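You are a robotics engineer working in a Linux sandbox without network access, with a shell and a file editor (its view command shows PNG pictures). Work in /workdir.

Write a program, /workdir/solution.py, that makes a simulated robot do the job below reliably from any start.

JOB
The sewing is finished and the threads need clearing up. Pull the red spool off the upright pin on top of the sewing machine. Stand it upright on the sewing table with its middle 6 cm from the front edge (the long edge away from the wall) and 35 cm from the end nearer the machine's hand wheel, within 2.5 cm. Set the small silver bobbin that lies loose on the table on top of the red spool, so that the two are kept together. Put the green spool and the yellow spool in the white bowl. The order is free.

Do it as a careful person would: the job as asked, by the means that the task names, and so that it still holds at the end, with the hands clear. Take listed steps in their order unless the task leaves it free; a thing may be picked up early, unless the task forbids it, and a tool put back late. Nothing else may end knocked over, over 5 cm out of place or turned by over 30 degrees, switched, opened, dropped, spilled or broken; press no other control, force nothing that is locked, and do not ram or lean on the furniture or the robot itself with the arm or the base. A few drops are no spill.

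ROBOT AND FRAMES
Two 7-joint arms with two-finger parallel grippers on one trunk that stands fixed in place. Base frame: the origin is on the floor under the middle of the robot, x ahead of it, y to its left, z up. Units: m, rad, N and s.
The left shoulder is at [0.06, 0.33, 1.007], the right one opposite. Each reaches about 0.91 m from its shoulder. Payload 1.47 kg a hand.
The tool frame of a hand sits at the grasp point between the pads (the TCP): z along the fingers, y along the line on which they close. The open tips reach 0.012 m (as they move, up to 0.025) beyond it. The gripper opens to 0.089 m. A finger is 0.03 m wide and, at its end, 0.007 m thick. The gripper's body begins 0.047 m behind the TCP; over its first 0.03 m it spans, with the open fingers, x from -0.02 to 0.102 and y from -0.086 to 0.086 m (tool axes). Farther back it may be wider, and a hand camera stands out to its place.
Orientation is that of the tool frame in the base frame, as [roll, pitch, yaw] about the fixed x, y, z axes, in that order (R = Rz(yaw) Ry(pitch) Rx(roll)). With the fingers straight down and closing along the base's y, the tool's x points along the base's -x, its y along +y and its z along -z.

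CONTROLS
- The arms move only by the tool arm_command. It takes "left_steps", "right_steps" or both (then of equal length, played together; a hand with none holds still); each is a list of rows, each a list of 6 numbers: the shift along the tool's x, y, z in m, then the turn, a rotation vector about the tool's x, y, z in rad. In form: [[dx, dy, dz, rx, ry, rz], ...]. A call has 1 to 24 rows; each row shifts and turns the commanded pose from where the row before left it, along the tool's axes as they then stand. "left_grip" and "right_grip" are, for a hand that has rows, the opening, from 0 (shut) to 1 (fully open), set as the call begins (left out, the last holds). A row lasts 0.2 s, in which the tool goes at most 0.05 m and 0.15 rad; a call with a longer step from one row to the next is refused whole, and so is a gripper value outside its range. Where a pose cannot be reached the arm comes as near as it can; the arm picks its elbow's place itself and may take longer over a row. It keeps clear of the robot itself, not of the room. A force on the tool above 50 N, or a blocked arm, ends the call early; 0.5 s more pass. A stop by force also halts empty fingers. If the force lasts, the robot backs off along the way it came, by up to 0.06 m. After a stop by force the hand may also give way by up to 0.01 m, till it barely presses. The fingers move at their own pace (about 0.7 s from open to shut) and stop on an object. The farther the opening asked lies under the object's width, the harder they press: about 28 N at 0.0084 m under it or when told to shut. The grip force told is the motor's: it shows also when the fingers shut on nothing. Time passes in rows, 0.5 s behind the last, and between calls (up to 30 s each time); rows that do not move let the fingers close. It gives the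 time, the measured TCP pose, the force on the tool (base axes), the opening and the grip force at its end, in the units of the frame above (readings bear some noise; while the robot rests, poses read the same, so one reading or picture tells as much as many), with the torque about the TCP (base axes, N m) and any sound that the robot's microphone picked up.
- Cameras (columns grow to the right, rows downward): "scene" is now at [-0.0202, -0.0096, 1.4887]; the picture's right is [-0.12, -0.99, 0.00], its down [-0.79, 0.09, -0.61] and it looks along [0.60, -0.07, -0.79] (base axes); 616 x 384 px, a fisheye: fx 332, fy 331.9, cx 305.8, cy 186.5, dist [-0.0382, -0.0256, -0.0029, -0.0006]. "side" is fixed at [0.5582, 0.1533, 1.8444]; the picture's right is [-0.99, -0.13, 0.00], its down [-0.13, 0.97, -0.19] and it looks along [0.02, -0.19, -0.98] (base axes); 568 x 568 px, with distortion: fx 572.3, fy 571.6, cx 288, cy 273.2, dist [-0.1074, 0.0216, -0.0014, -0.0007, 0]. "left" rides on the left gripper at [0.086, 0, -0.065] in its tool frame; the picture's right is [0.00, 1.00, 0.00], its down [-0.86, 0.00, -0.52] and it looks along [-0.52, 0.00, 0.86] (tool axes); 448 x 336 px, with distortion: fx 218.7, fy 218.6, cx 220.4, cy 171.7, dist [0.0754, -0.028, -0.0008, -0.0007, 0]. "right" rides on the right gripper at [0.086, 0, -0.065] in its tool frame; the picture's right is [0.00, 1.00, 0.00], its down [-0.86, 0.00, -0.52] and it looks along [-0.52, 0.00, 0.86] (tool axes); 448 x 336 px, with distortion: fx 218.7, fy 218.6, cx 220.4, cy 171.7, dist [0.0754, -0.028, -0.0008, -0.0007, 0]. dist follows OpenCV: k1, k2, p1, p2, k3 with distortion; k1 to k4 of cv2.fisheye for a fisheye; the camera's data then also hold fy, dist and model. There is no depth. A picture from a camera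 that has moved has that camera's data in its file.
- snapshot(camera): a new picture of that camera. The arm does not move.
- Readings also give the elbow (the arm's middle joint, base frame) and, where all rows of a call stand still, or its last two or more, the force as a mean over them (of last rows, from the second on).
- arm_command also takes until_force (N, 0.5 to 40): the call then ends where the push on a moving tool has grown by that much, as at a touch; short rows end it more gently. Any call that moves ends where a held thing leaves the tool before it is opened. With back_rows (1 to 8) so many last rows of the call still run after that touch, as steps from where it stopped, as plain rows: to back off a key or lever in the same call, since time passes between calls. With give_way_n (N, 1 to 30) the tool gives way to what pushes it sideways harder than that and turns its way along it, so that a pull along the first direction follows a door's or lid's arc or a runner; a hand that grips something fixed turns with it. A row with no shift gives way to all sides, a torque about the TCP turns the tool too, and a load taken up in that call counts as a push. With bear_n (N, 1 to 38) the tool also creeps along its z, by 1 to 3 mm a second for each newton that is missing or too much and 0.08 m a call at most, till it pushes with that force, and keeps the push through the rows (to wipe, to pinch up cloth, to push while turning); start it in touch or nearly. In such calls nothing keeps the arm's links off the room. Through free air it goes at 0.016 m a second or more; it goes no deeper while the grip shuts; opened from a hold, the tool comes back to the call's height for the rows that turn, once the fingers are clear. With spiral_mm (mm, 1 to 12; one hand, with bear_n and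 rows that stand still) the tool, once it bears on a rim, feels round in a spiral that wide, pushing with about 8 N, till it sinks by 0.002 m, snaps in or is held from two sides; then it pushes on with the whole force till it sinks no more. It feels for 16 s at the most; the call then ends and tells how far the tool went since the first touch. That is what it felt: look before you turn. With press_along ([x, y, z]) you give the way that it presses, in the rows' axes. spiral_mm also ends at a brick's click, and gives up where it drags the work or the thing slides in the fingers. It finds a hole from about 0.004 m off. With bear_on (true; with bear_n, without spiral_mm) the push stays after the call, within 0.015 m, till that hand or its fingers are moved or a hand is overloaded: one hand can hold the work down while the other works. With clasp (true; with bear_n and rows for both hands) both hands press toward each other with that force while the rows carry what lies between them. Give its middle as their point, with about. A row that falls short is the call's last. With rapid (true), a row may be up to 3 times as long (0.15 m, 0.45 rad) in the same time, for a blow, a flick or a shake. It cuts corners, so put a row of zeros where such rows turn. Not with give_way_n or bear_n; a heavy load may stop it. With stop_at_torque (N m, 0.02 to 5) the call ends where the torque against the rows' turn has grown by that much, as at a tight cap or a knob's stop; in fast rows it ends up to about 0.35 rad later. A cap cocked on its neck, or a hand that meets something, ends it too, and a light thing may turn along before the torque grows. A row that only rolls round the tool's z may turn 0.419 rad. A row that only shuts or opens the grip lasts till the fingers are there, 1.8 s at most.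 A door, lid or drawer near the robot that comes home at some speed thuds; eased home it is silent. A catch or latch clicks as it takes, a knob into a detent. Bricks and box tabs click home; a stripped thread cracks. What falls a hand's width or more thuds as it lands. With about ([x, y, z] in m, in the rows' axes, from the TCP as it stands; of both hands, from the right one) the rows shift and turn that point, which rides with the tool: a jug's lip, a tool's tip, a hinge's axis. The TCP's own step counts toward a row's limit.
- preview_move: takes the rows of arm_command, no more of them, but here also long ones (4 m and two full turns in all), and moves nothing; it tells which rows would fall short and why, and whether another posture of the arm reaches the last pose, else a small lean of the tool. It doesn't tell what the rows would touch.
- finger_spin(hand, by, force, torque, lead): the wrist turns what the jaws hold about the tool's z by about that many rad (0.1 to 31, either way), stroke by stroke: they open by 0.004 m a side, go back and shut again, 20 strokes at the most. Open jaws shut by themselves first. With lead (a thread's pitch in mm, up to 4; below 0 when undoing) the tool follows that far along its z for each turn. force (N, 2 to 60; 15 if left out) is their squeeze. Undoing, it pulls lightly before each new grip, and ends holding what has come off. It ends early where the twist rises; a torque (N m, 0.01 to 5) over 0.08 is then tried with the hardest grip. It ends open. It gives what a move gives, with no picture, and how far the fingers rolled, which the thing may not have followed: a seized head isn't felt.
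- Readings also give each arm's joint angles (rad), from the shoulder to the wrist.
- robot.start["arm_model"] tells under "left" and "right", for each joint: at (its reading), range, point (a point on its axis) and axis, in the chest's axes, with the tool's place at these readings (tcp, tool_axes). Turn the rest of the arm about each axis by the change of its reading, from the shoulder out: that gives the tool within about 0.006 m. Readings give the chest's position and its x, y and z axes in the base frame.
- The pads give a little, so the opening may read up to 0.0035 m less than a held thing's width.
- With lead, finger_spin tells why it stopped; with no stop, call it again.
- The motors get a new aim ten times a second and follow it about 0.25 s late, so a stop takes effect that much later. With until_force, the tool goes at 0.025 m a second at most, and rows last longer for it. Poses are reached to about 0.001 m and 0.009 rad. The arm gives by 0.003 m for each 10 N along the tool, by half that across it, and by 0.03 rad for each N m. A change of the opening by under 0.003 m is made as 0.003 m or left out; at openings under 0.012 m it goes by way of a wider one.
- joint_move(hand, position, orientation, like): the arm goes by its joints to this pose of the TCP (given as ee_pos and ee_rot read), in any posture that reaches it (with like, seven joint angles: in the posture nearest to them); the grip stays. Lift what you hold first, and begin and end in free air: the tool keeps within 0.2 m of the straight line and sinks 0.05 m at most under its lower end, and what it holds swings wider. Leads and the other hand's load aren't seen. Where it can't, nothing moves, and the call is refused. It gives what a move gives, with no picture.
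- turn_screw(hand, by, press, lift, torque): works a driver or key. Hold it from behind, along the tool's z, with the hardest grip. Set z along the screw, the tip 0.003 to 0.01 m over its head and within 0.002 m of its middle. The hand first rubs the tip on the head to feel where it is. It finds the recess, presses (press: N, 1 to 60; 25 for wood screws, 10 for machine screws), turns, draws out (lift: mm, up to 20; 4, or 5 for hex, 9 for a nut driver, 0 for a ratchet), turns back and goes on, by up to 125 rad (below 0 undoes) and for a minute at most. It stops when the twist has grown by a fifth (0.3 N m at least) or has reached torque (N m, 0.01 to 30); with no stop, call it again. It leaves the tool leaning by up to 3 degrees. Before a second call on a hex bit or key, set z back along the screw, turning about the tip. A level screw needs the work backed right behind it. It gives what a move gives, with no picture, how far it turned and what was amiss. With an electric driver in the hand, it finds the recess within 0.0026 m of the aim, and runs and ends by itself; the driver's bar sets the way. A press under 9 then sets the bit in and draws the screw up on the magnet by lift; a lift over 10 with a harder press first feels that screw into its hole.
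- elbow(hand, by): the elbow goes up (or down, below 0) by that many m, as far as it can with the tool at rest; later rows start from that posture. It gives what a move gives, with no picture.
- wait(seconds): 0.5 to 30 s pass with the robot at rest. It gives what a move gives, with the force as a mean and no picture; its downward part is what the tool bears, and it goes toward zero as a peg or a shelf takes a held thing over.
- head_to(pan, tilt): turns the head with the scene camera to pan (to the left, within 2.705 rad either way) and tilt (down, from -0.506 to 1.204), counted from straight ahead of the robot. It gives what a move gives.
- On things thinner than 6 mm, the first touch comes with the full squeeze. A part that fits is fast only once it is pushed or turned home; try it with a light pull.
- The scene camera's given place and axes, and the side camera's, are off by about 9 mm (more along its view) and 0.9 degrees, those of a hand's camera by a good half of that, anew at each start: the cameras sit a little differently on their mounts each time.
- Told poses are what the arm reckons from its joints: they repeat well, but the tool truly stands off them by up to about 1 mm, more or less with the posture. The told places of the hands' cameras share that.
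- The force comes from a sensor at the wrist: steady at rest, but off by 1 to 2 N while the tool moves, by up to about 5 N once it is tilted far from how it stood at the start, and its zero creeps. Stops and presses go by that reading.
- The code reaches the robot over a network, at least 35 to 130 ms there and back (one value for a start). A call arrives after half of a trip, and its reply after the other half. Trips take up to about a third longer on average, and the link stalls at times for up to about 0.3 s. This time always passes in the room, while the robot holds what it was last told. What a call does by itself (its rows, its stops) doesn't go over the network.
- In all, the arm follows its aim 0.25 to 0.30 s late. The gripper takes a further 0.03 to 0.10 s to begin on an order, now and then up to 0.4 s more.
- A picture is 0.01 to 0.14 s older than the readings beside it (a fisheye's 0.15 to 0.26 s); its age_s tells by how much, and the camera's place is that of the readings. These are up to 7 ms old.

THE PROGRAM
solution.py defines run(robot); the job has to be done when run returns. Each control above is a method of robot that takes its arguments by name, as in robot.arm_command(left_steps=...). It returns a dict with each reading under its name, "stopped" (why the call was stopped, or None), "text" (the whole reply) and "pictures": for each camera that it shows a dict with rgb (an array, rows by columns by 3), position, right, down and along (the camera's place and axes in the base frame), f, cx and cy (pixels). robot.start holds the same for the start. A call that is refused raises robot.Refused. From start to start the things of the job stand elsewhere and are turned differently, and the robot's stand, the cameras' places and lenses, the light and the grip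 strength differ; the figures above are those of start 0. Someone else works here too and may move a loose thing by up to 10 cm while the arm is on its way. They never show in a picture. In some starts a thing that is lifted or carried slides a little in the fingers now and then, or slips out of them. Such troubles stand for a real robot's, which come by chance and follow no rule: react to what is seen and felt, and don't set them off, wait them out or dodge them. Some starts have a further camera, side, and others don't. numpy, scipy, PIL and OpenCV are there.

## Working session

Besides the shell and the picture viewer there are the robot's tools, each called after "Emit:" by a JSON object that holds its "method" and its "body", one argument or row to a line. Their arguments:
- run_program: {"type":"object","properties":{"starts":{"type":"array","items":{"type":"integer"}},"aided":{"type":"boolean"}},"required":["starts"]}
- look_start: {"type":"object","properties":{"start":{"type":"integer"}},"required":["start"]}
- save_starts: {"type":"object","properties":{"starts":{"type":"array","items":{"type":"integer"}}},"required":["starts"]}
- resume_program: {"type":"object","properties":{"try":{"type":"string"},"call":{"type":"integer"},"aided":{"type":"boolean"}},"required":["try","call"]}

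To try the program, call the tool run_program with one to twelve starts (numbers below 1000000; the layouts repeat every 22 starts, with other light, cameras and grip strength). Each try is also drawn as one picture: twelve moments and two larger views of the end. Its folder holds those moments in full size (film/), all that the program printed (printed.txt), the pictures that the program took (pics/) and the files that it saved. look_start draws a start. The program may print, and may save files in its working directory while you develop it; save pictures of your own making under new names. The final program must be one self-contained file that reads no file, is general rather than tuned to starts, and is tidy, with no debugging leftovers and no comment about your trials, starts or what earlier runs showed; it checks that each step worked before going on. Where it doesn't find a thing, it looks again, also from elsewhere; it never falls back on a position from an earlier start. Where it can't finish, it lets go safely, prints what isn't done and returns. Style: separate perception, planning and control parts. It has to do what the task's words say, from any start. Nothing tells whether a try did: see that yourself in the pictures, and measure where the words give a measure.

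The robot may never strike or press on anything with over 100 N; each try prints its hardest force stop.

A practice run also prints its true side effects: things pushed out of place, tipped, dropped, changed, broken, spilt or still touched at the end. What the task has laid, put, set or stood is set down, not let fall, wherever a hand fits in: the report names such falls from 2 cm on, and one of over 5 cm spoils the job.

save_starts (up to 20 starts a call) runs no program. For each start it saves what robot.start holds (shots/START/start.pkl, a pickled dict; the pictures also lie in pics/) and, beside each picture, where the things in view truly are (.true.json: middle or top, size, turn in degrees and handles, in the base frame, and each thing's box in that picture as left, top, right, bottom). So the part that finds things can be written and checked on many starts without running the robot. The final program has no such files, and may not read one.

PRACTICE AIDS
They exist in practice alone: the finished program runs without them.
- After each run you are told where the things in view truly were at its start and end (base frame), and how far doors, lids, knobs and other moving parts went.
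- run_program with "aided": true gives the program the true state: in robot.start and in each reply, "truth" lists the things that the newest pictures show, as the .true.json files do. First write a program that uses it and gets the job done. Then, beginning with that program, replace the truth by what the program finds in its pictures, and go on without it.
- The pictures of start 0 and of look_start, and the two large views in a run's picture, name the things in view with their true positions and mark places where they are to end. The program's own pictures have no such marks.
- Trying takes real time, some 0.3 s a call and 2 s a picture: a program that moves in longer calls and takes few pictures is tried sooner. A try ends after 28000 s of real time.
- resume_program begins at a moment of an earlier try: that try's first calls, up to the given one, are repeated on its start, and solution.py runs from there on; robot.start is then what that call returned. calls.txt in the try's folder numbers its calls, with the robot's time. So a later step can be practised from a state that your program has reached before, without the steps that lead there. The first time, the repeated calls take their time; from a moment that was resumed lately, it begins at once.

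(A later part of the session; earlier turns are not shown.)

Emit:
{"method": "run_program", "body": {
  "starts": [2200,2201,2202,2203,2204,2205,2206,2207,2208,2209,2210]
}}

```text
start 2200: the program ran to its end; ended at 237 s after 214 calls; force stops 0; side effects: none; picture: runs/020_start2200/film.png
truly, at the start (base frame, m): thread spool middle [0.765, 0.06, 0.991], turned 0.0 degrees; sewing table middle [0.765, 0.17, 0.378], turned -90.0 degrees; bobbin middle [0.7, -0.093, 0.766], turned -95.0 degrees; thread spool middle [0.611, -0.269, 0.783], turned -127.0 degrees; batter bowl middle [0.582, 0.222, 0.794], turned -10.0 degrees; thread spool middle [0.54, -0.154, 0.783], turned -163.0 degrees; top do key middle [0.684, 0.715, 0.915], slid to -0.0 (shut 0.0, open 0.007)
truly, at the end (base frame, m): thread spool middle [0.586, 0.041, 0.783], turned 7.0 degrees; sewing table middle [0.765, 0.17, 0.378], turned -90.0 degrees; bobbin middle [0.585, 0.043, 0.813], turned -119.0 degrees; thread spool middle [0.569, 0.211, 0.802], turned -90.0 degrees; batter bowl middle [0.582, 0.222, 0.794], turned -10.0 degrees; thread spool middle [0.593, 0.235, 0.803], turned -141.0 degrees; cloth patch middle [0.668, 0.528, 0.761], its own corners [[0.587, 0.609, 0.761], [0.588, 0.451, 0.761], [0.745, 0.449, 0.763], [0.744, 0.607, 0.761]], 100% lying open; top do key middle [0.684, 0.715, 0.915], slid to -0.0 (shut 0.0, open 0.007)
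truly, parts that move: top do key slides from 0 (shut) to 7 (open) mm: -0 at the start, -0 to -0 on the way, -0 at the end; high si key slides from 0 (shut) to 7 (open) mm: -0 at the start, -0 to -0 on the way, -0 at the end; sewing machine wheel turns from 0 (shut) to 360 (open) degrees: 0 at the start, 0 to 0 on the way, 0 at the end; upper right sewing drawer slides from 0 (shut) to 281 (open) mm: 0 at the start, 0 to 0 on the way, 0 at the end; bottom right notions cabinet drawer slides from 0 (shut) to 125 (open) mm: 0 at the start, 0 to 0 on the way, 0 at the end; third right notions cabinet drawer slides from 0 (shut) to 125 (open) mm: 0 at the start, 0 to 0 on the way, 0 at the end; bottom third notions cabinet drawer slides from 0 (shut) to 125 (open) mm: 0 at the start, 0 to 0 on the way, 0 at the end; second right notions cabinet drawer slides from 0 (shut) to 125 (open) mm: 0 at the start, 0 to 0 on the way, 0 at the end
Starting over: the load slipped out of the right hand.
Done.

start 2201: the program ran to its end; ended at 254 s after 235 calls; force stops 0; side effects: none; picture: runs/020_start2201/film.png
truly, at the start (base frame, m): thread spool middle [0.765, 0.01, 0.991], turned 0.0 degrees; sewing table middle [0.765, 0.12, 0.378], turned -90.0 degrees; bobbin middle [0.576, -0.149, 0.766], turned -169.0 degrees; thread spool middle [0.646, -0.176, 0.783], turned -118.0 degrees; batter bowl middle [0.584, 0.24, 0.794], turned 96.0 degrees; thread spool middle [0.769, -0.303, 0.783], turned -22.0 degrees
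truly, at the end (base frame, m): thread spool middle [0.586, -0.01, 0.783], turned 5.0 degrees; sewing table middle [0.765, 0.12, 0.378], turned -90.0 degrees; bobbin middle [0.586, -0.01, 0.813], turned -157.0 degrees; thread spool middle [0.596, 0.253, 0.802], turned -84.0 degrees; batter bowl middle [0.584, 0.24, 0.794], turned 96.0 degrees; thread spool middle [0.574, 0.225, 0.802], turned 23.0 degrees; top do key middle [0.684, 0.665, 0.915], slid to -0.0 (shut 0.0, open 0.007); cloth patch middle [0.668, 0.478, 0.761], its own corners [[0.587, 0.559, 0.761], [0.588, 0.401, 0.761], [0.745, 0.399, 0.763], [0.744, 0.557, 0.761]], 100% lying open; high si key middle [0.684, 0.69, 0.915], slid to -0.0 (shut 0.0, open 0.007)
truly, parts that move: top do key slides from 0 (shut) to 7 (open) mm: -0 at the start, -0 to -0 on the way, -0 at the end; high si key slides from 0 (shut) to 7 (open) mm: -0 at the start, -0 to -0 on the way, -0 at the end; high la key slides from 0 (shut) to 7 (open) mm: -0 at the start, -0 to -0 on the way, -0 at the end; sewing machine wheel turns from 0 (shut) to 360 (open) degrees: 0 at the start, 0 to 0 on the way, 0 at the end; upper right sewing drawer slides from 0 (shut) to 281 (open) mm: 0 at the start, 0 to 0 on the way, 0 at the end; bottom right notions cabinet drawer slides from 0 (shut) to 125 (open) mm: 0 at the start, 0 to 0 on the way, 0 at the end; third right notions cabinet drawer slides from 0 (shut) to 125 (open) mm: 0 at the start, 0 to 0 on the way, 0 at the end; bottom third notions cabinet drawer slides from 0 (shut) to 125 (open) mm: 0 at the start, 0 to 0 on the way, 0 at the end
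Starting over: there is no clear place in reach for the green spool.
Done.

start 2202: the program ran to its end; ended at 220 s after 199 calls; force stops 0; side effects: none; picture: runs/020_start2202/film.png
truly, at the start (base frame, m): thread spool middle [0.765, 0.06, 0.991], turned 0.0 degrees; sewing table middle [0.765, 0.17, 0.378], turned -90.0 degrees; bobbin middle [0.734, -0.127, 0.766], turned 134.0 degrees; thread spool middle [0.693, -0.178, 0.783], turned 99.0 degrees; batter bowl middle [0.591, 0.173, 0.794], turned -159.0 degrees; thread spool middle [0.57, -0.28, 0.783], turned 12.0 degrees
truly, at the end (base frame, m): thread spool middle [0.587, 0.04, 0.783], turned 8.0 degrees; sewing table middle [0.765, 0.17, 0.378], turned -90.0 degrees; bobbin middle [0.587, 0.041, 0.813], turned 153.0 degrees; thread spool middle [0.578, 0.163, 0.802], turned 129.0 degrees; batter bowl middle [0.591, 0.173, 0.794], turned -159.0 degrees; thread spool middle [0.604, 0.185, 0.804], turned 47.0 degrees; cloth patch middle [0.668, 0.528, 0.761], its own corners [[0.587, 0.609, 0.761], [0.588, 0.451, 0.761], [0.745, 0.449, 0.763], [0.744, 0.607, 0.761]], 100% lying open; top do key middle [0.684, 0.715, 0.915], slid to -0.0 (shut 0.0, open 0.007)
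truly, parts that move: top do key slides from 0 (shut) to 7 (open) mm: -0 at the start, -0 to -0 on the way, -0 at the end; high si key slides from 0 (shut) to 7 (open) mm: -0 at the start, -0 to -0 on the way, -0 at the end; sewing machine wheel turns from 0 (shut) to 360 (open) degrees: 0 at the start, 0 to 0 on the way, 0 at the end; upper right sewing drawer slides from 0 (shut) to 281 (open) mm: 0 at the start, 0 to 0 on the way, 0 at the end; bottom right notions cabinet drawer slides from 0 (shut) to 125 (open) mm: 0 at the start, 0 to 0 on the way, 0 at the end; third right notions cabinet drawer slides from 0 (shut) to 125 (open) mm: 0 at the start, 0 to 0 on the way, 0 at the end; lower right sewing drawer slides from 0 (shut) to 281 (open) mm: 0 at the start, 0 to 0 on the way, 0 at the end; presser foot lever slides from 0 (shut) to 20 (open) mm: 0 at the start, 0 to 0 on the way, 0 at the end
Done.

start 2203: the program ran to its end; ended at 201 s after 187 calls; force stops 0; side effects: none; picture: runs/020_start2203/film.png
truly, at the start (base frame, m): thread spool middle [0.765, 0.06, 0.991], turned 0.0 degrees; sewing table middle [0.765, 0.17, 0.378], turned -90.0 degrees; bobbin middle [0.662, 0.062, 0.766], turned 78.0 degrees; thread spool middle [0.706, -0.221, 0.783], turned 37.0 degrees; batter bowl middle [0.607, 0.248, 0.794], turned 88.0 degrees; thread spool middle [0.692, -0.127, 0.783], turned -23.0 degrees
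truly, at the end (base frame, m): thread spool middle [0.585, 0.039, 0.783], turned 6.0 degrees; sewing table middle [0.765, 0.17, 0.378], turned -90.0 degrees; bobbin middle [0.585, 0.038, 0.813], turned 98.0 degrees; thread spool middle [0.597, 0.235, 0.802], turned 59.0 degrees; batter bowl middle [0.607, 0.248, 0.794], turned 88.0 degrees; thread spool middle [0.619, 0.26, 0.802], turned 2.0 degrees; cloth patch middle [0.668, 0.528, 0.761], its own corners [[0.587, 0.609, 0.761], [0.588, 0.451, 0.761], [0.745, 0.449, 0.763], [0.744, 0.607, 0.761]], 100% lying open; top do key middle [0.684, 0.715, 0.915], slid to -0.0 (shut 0.0, open 0.007)
truly, parts that move: top do key slides from 0 (shut) to 7 (open) mm: -0 at the start, -0 to -0 on the way, -0 at the end; high si key slides from 0 (shut) to 7 (open) mm: -0 at the start, -0 to -0 on the way, -0 at the end; sewing machine wheel turns from 0 (shut) to 360 (open) degrees: 0 at the start, 0 to 0 on the way, 0 at the end; upper right sewing drawer slides from 0 (shut) to 281 (open) mm: 0 at the start, 0 to 0 on the way, 0 at the end; bottom right notions cabinet drawer slides from 0 (shut) to 125 (open) mm: 0 at the start, 0 to 0 on the way, 0 at the end; third right notions cabinet drawer slides from 0 (shut) to 125 (open) mm: 0 at the start, 0 to 0 on the way, 0 at the end; bottom third notions cabinet drawer slides from 0 (shut) to 125 (open) mm: 0 at the start, 0 to 0 on the way, 0 at the end; lower right sewing drawer slides from 0 (shut) to 281 (open) mm: 0 at the start, 0 to 0 on the way, 0 at the end
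Done.

start 2204: the program ran to its end; ended at 371 s after 283 calls; force stops 0; side effects: none; picture: runs/020_start2204/film.png
truly, at the start (base frame, m): thread spool middle [0.765, 0.06, 0.991], turned 0.0 degrees; sewing table middle [0.765, 0.17, 0.378], turned -90.0 degrees; bobbin middle [0.645, -0.168, 0.766], turned -167.0 degrees; thread spool middle [0.583, -0.219, 0.783], turned -166.0 degrees; batter bowl middle [0.612, 0.233, 0.794], turned -178.0 degrees; thread spool middle [0.672, -0.108, 0.783], turned 130.0 degrees
truly, at the end (base frame, m): thread spool middle [0.586, 0.04, 0.783], turned 7.0 degrees; sewing table middle [0.765, 0.17, 0.378], turned -90.0 degrees; bobbin middle [0.586, 0.039, 0.813], turned -147.0 degrees; thread spool middle [0.629, 0.248, 0.798], turned -42.0 degrees; batter bowl middle [0.614, 0.235, 0.794], turned -178.0 degrees; thread spool middle [0.6, 0.219, 0.807], turned 163.0 degrees; cloth patch middle [0.668, 0.528, 0.761], its own corners [[0.587, 0.609, 0.761], [0.588, 0.451, 0.761], [0.745, 0.449, 0.763], [0.744, 0.607, 0.761]], 100% lying open; top do key middle [0.684, 0.715, 0.915], slid to -0.0 (shut 0.0, open 0.007)
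truly, parts that move: top do key slides from 0 (shut) to 7 (open) mm: -0 at the start, -0 to -0 on the way, -0 at the end; sewing machine wheel turns from 0 (shut) to 360 (open) degrees: 0 at the start, 0 to 0 on the way, 0 at the end; upper right sewing drawer slides from 0 (shut) to 281 (open) mm: 0 at the start, 0 to 0 on the way, 0 at the end; bottom right notions cabinet drawer slides from 0 (shut) to 125 (open) mm: 0 at the start, 0 to 0 on the way, 0 at the end; third right notions cabinet drawer slides from 0 (shut) to 125 (open) mm: 0 at the start, 0 to 0 on the way, 0 at the end; bottom third notions cabinet drawer slides from 0 (shut) to 125 (open) mm: 0 at the start, 0 to 0 on the way, 0 at the end; lower right sewing drawer slides from 0 (shut) to 281 (open) mm: 0 at the start, 0 to 0 on the way, 0 at the end; presser foot lever slides from 0 (shut) to 20 (open) mm: 0 at the start, 0 to 0 on the way, 0 at the end
Starting over: the load slipped out of the right hand.
Starting over: the load slipped out of the right hand.
Starting over: the right arm cannot reach that far.
Done.

start 2205: the program ran to its end; ended at 251 s after 206 calls; force stops 0; side effects: none; picture: runs/020_start2205/film.png
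truly, at the start (base frame, m): thread spool middle [0.765, 0.11, 0.991], turned 0.0 degrees; sewing table middle [0.765, 0.22, 0.378], turned -90.0 degrees; bobbin middle [0.746, -0.232, 0.766], turned -44.0 degrees; thread spool middle [0.723, -0.058, 0.783], turned -45.0 degrees; batter bowl middle [0.597, 0.253, 0.794], turned 41.0 degrees; thread spool middle [0.546, 0.011, 0.783], turned -15.0 degrees
truly, at the end (base frame, m): thread spool middle [0.585, 0.091, 0.783], turned 7.0 degrees; sewing table middle [0.765, 0.22, 0.378], turned -90.0 degrees; bobbin middle [0.585, 0.091, 0.813], turned -14.0 degrees; thread spool middle [0.579, 0.25, 0.802], turned -42.0 degrees; batter bowl middle [0.597, 0.253, 0.794], turned 41.0 degrees; thread spool middle [0.614, 0.253, 0.802], turned 10.0 degrees; needle bar middle [0.765, 0.32, 0.826], slid to 0.0 (shut 0.0, open 0.021); cloth patch middle [0.668, 0.578, 0.761], its own corners [[0.587, 0.659, 0.761], [0.588, 0.501, 0.761], [0.745, 0.499, 0.763], [0.744, 0.657, 0.761]], 100% lying open; presser foot lever middle [0.782, 0.328, 0.822], slid to 0.0 (shut 0.0, open 0.02)
truly, parts that move: presser foot lever slides from 0 (shut) to 20 (open) mm: 0 at the start, 0 to 0 on the way, 0 at the end; sewing machine wheel turns from 0 (shut) to 360 (open) degrees: 0 at the start, 0 to 0 on the way, 0 at the end; upper right sewing drawer slides from 0 (shut) to 281 (open) mm: 0 at the start, 0 to 0 on the way, 0 at the end; bottom right notions cabinet drawer slides from 0 (shut) to 125 (open) mm: 0 at the start, 0 to 0 on the way, 0 at the end; third right notions cabinet drawer slides from 0 (shut) to 125 (open) mm: 0 at the start, 0 to 0 on the way, 0 at the end; bottom third notions cabinet drawer slides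 from 0 (shut) to 125 (open) mm: 0 at the start, 0 to 0 on the way, 0 at the end; second right notions cabinet drawer slides from 0 (shut) to 125 (open) mm: 0 at the start, 0 to 0 on the way, 0 at the end; lower right sewing drawer slides from 0 (shut) to 281 (open) mm: 0 at the start, 0 to 0 on the way, 0 at the end
Done.

start 2206: the program ran to its end; ended at 194 s after 174 calls; force stops 0; side effects: none; picture: runs/020_start2206/film.png
truly, at the start (base frame, m): thread spool middle [0.815, 0.01, 0.991], turned 0.0 degrees; sewing table middle [0.815, 0.12, 0.378], turned -90.0 degrees; bobbin middle [0.749, -0.338, 0.766], turned -133.0 degrees; thread spool middle [0.667, -0.098, 0.783], turned -141.0 degrees; batter bowl middle [0.65, 0.156, 0.794], turned -123.0 degrees; thread spool middle [0.783, -0.203, 0.783], turned 77.0 degrees
truly, at the end (base frame, m): thread spool middle [0.637, -0.01, 0.783], turned 5.0 degrees; sewing table middle [0.815, 0.12, 0.378], turned -90.0 degrees; bobbin middle [0.636, -0.012, 0.813], turned -104.0 degrees; thread spool middle [0.664, 0.166, 0.802], turned -124.0 degrees; batter bowl middle [0.65, 0.156, 0.794], turned -123.0 degrees; thread spool middle [0.638, 0.144, 0.802], turned 116.0 degrees; top do key middle [0.734, 0.665, 0.915], slid to -0.0 (shut 0.0, open 0.007); cloth patch middle [0.718, 0.478, 0.761], its own corners [[0.637, 0.559, 0.761], [0.638, 0.401, 0.761], [0.795, 0.399, 0.763], [0.794, 0.557, 0.761]], 100% lying open; high si key middle [0.734, 0.69, 0.915], slid to -0.0 (shut 0.0, open 0.007)
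truly, parts that move: top do key slides from 0 (shut) to 7 (open) mm: -0 at the start, -0 to -0 on the way, -0 at the end; high si key slides from 0 (shut) to 7 (open) mm: -0 at the start, -0 to -0 on the way, -0 at the end; sewing machine wheel turns from 0 (shut) to 360 (open) degrees: 0 at the start, 0 to 0 on the way, 0 at the end; upper right sewing drawer slides from 0 (shut) to 281 (open) mm: 0 at the start, 0 to 0 on the way, 0 at the end; bottom right notions cabinet drawer slides from 0 (shut) to 125 (open) mm: 0 at the start, 0 to 0 on the way, 0 at the end; third right notions cabinet drawer slides from 0 (shut) to 125 (open) mm: 0 at the start, 0 to 0 on the way, 0 at the end; bottom third notions cabinet drawer slides from 0 (shut) to 125 (open) mm: 0 at the start, 0 to 0 on the way, 0 at the end; lower right sewing drawer slides from 0 (shut) to 281 (open) mm: 0 at the start, 0 to 0 on the way, 0 at the end
Done.

start 2207: the program ran to its end; ended at 200 s after 172 calls; force stops 0; side effects: none; picture: runs/020_start2207/film.png
truly, at the start (base frame, m): thread spool middle [0.765, 0.06, 0.991], turned 0.0 degrees; sewing table middle [0.765, 0.17, 0.378], turned -90.0 degrees; bobbin middle [0.587, 0.091, 0.766], turned 85.0 degrees; thread spool middle [0.654, -0.131, 0.783], turned -148.0 degrees; batter bowl middle [0.61, 0.2, 0.794], turned 0.0 degrees; thread spool middle [0.688, -0.279, 0.783], turned 117.0 degrees
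truly, at the end (base frame, m): thread spool middle [0.585, 0.04, 0.783], turned 6.0 degrees; sewing table middle [0.765, 0.17, 0.378], turned -90.0 degrees; bobbin middle [0.583, 0.04, 0.813], turned 44.0 degrees; thread spool middle [0.622, 0.213, 0.802], turned -123.0 degrees; batter bowl middle [0.61, 0.2, 0.794], turned 0.0 degrees; thread spool middle [0.597, 0.189, 0.802], turned 146.0 degrees; cloth patch middle [0.668, 0.528, 0.761], its own corners [[0.587, 0.609, 0.761], [0.588, 0.451, 0.761], [0.745, 0.449, 0.763], [0.744, 0.607, 0.761]], 100% lying open; top do key middle [0.684, 0.715, 0.915], slid to -0.0 (shut 0.0, open 0.007)
truly, parts that move: top do key slides from 0 (shut) to 7 (open) mm: -0 at the start, -0 to -0 on the way, -0 at the end; sewing machine wheel turns from 0 (shut) to 360 (open) degrees: 0 at the start, 0 to 0 on the way, 0 at the end; upper right sewing drawer slides from 0 (shut) to 281 (open) mm: 0 at the start, 0 to 0 on the way, 0 at the end; bottom right notions cabinet drawer slides from 0 (shut) to 125 (open) mm: 0 at the start, 0 to 0 on the way, 0 at the end; third right notions cabinet drawer slides from 0 (shut) to 125 (open) mm: 0 at the start, 0 to 0 on the way, 0 at the end; bottom third notions cabinet drawer slides from 0 (shut) to 125 (open) mm: 0 at the start, 0 to 0 on the way, 0 at the end; lower right sewing drawer slides from 0 (shut) to 281 (open) mm: 0 at the start, 0 to 0 on the way, 0 at the end; presser foot lever slides from 0 (shut) to 20 (open) mm: 0 at the start, 0 to 0 on the way, 0 at the end
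Done.

start 2208: the program ran to its end; ended at 235 s after 217 calls; force stops 0; side effects: none; picture: runs/020_start2208/film.png
truly, at the start (base frame, m): thread spool middle [0.815, 0.11, 0.991], turned 0.0 degrees; sewing table middle [0.815, 0.22, 0.378], turned -90.0 degrees; bobbin middle [0.586, -0.187, 0.766], turned 115.0 degrees; thread spool middle [0.789, -0.161, 0.783], turned -37.0 degrees; batter bowl middle [0.631, 0.216, 0.794], turned 176.0 degrees; thread spool middle [0.819, -0.062, 0.783], turned 4.0 degrees
truly, at the end (base frame, m): thread spool middle [0.635, 0.09, 0.783], turned 6.0 degrees; sewing table middle [0.815, 0.22, 0.378], turned -90.0 degrees; bobbin middle [0.636, 0.088, 0.813], turned 135.0 degrees; thread spool middle [0.645, 0.227, 0.802], turned -6.0 degrees; batter bowl middle [0.631, 0.216, 0.794], turned 176.0 degrees; thread spool middle [0.619, 0.203, 0.805], turned 28.0 degrees
truly, parts that move: sewing machine wheel turns from 0 (shut) to 360 (open) degrees: 0 at the start, 0 to 0 on the way, 0 at the end; upper right sewing drawer slides from 0 (shut) to 281 (open) mm: 0 at the start, 0 to 0 on the way, 0 at the end; bottom right notions cabinet drawer slides from 0 (shut) to 125 (open) mm: 0 at the start, 0 to 0 on the way, 0 at the end; third right notions cabinet drawer slides from 0 (shut) to 125 (open) mm: 0 at the start, 0 to 0 on the way, 0 at the end; bottom third notions cabinet drawer slides from 0 (shut) to 125 (open) mm: 0 at the start, 0 to 0 on the way, 0 at the end; second right notions cabinet drawer slides from 0 (shut) to 125 (open) mm: 0 at the start, 0 to 0 on the way, 0 at the end; lower right sewing drawer slides from 0 (shut) to 281 (open) mm: 0 at the start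, 0 to 0 on the way, 0 at the end; presser foot lever slides from 0 (shut) to 20 (open) mm: 0 at the start, 0 to 0 on the way, 0 at the end
Done.

start 2209: the program ran to its end; ended at 250 s after 204 calls; force stops 0; side effects: none; picture: runs/020_start2209/film.png
truly, at the start (base frame, m): thread spool middle [0.765, 0.11, 0.991], turned 0.0 degrees; sewing table middle [0.765, 0.22, 0.378], turned -90.0 degrees; bobbin middle [0.626, -0.069, 0.766], turned 60.0 degrees; thread spool middle [0.555, -0.201, 0.783], turned -95.0 degrees; batter bowl middle [0.615, 0.239, 0.794], turned 78.0 degrees; thread spool middle [0.716, -0.124, 0.783], turned 28.0 degrees
truly, at the end (base frame, m): thread spool middle [0.585, 0.091, 0.783], turned 6.0 degrees; sewing table middle [0.765, 0.22, 0.378], turned -90.0 degrees; bobbin middle [0.584, 0.089, 0.813], turned 74.0 degrees; thread spool middle [0.631, 0.236, 0.804], turned -68.0 degrees; batter bowl middle [0.615, 0.239, 0.794], turned 77.0 degrees; thread spool middle [0.597, 0.242, 0.805], turned 44.0 degrees; needle bar middle [0.765, 0.32, 0.826], slid to 0.0 (shut 0.0, open 0.021); cloth patch middle [0.668, 0.578, 0.761], its own corners [[0.587, 0.659, 0.761], [0.588, 0.501, 0.761], [0.745, 0.499, 0.763], [0.744, 0.657, 0.761]], 100% lying open; presser foot lever middle [0.782, 0.328, 0.822], slid to 0.0 (shut 0.0, open 0.02)
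truly, parts that move: presser foot lever slides from 0 (shut) to 20 (open) mm: 0 at the start, 0 to 0 on the way, 0 at the end; sewing machine wheel turns from 0 (shut) to 360 (open) degrees: 0 at the start, 0 to 0 on the way, 0 at the end; upper right sewing drawer slides from 0 (shut) to 281 (open) mm: 0 at the start, 0 to 0 on the way, 0 at the end; bottom right notions cabinet drawer slides from 0 (shut) to 125 (open) mm: 0 at the start, 0 to 0 on the way, 0 at the end; third right notions cabinet drawer slides from 0 (shut) to 125 (open) mm: 0 at the start, 0 to 0 on the way, 0 at the end; lower right sewing drawer slides from 0 (shut) to 281 (open) mm: 0 at the start, 0 to 0 on the way, 0 at the end; bottom third notions cabinet drawer slides from 0 (shut) to 125 (open) mm: 0 at the start, 0 to 0 on the way, 0 at the end; needle bar slides from 0 (shut) to 21 (open) mm: 0 at the start, 0 to 0 on the way, 0 at the end
Done.

start 2210: the program ran to its end; ended at 228 s after 199 calls; force stops 0; side effects: none; picture: runs/020_start2210/film.png
truly, at the start (base frame, m): thread spool middle [0.765, 0.06, 0.991], turned 0.0 degrees; sewing table middle [0.765, 0.17, 0.378], turned -90.0 degrees; bobbin middle [0.632, -0.028, 0.766], turned -80.0 degrees; thread spool middle [0.698, -0.117, 0.783], turned 1.0 degrees; batter bowl middle [0.611, 0.175, 0.794], turned 155.0 degrees; thread spool middle [0.788, -0.269, 0.783], turned -140.0 degrees
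truly, at the end (base frame, m): thread spool middle [0.586, 0.039, 0.783], turned 6.0 degrees; sewing table middle [0.765, 0.17, 0.378], turned -90.0 degrees; bobbin middle [0.586, 0.039, 0.813], turned -83.0 degrees; thread spool middle [0.626, 0.183, 0.802], turned 21.0 degrees; batter bowl middle [0.611, 0.174, 0.794], turned 152.0 degrees; thread spool middle [0.595, 0.156, 0.8], turned 115.0 degrees; cloth patch middle [0.668, 0.528, 0.761], its own corners [[0.587, 0.609, 0.761], [0.588, 0.451, 0.761], [0.745, 0.449, 0.763], [0.744, 0.607, 0.761]], 100% lying open; top do key middle [0.684, 0.715, 0.915], slid to -0.0 (shut 0.0, open 0.007); high si key middle [0.684, 0.74, 0.915], slid to -0.0 (shut 0.0, open 0.007)
truly, parts that move: top do key slides from 0 (shut) to 7 (open) mm: -0 at the start, -0 to -0 on the way, -0 at the end; high si key slides from 0 (shut) to 7 (open) mm: -0 at the start, -0 to -0 on the way, -0 at the end; sewing machine wheel turns from 0 (shut) to 360 (open) degrees: 0 at the start, 0 to 0 on the way, 0 at the end; upper right sewing drawer slides from 0 (shut) to 281 (open) mm: 0 at the start, 0 to 0 on the way, 0 at the end; bottom right notions cabinet drawer slides from 0 (shut) to 125 (open) mm: 0 at the start, 0 to 0 on the way, 0 at the end; third right notions cabinet drawer slides from 0 (shut) to 125 (open) mm: 0 at the start, 0 to 0 on the way, 0 at the end; bottom third notions cabinet drawer slides from 0 (shut) to 125 (open) mm: 0 at the start, 0 to 0 on the way, 0 at the end; lower right sewing drawer slides from 0 (shut) to 281 (open) mm: 0 at the start, 0 to 0 on the way, 0 at the end
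Starting over: the load slipped out of the right hand.
Done.
```

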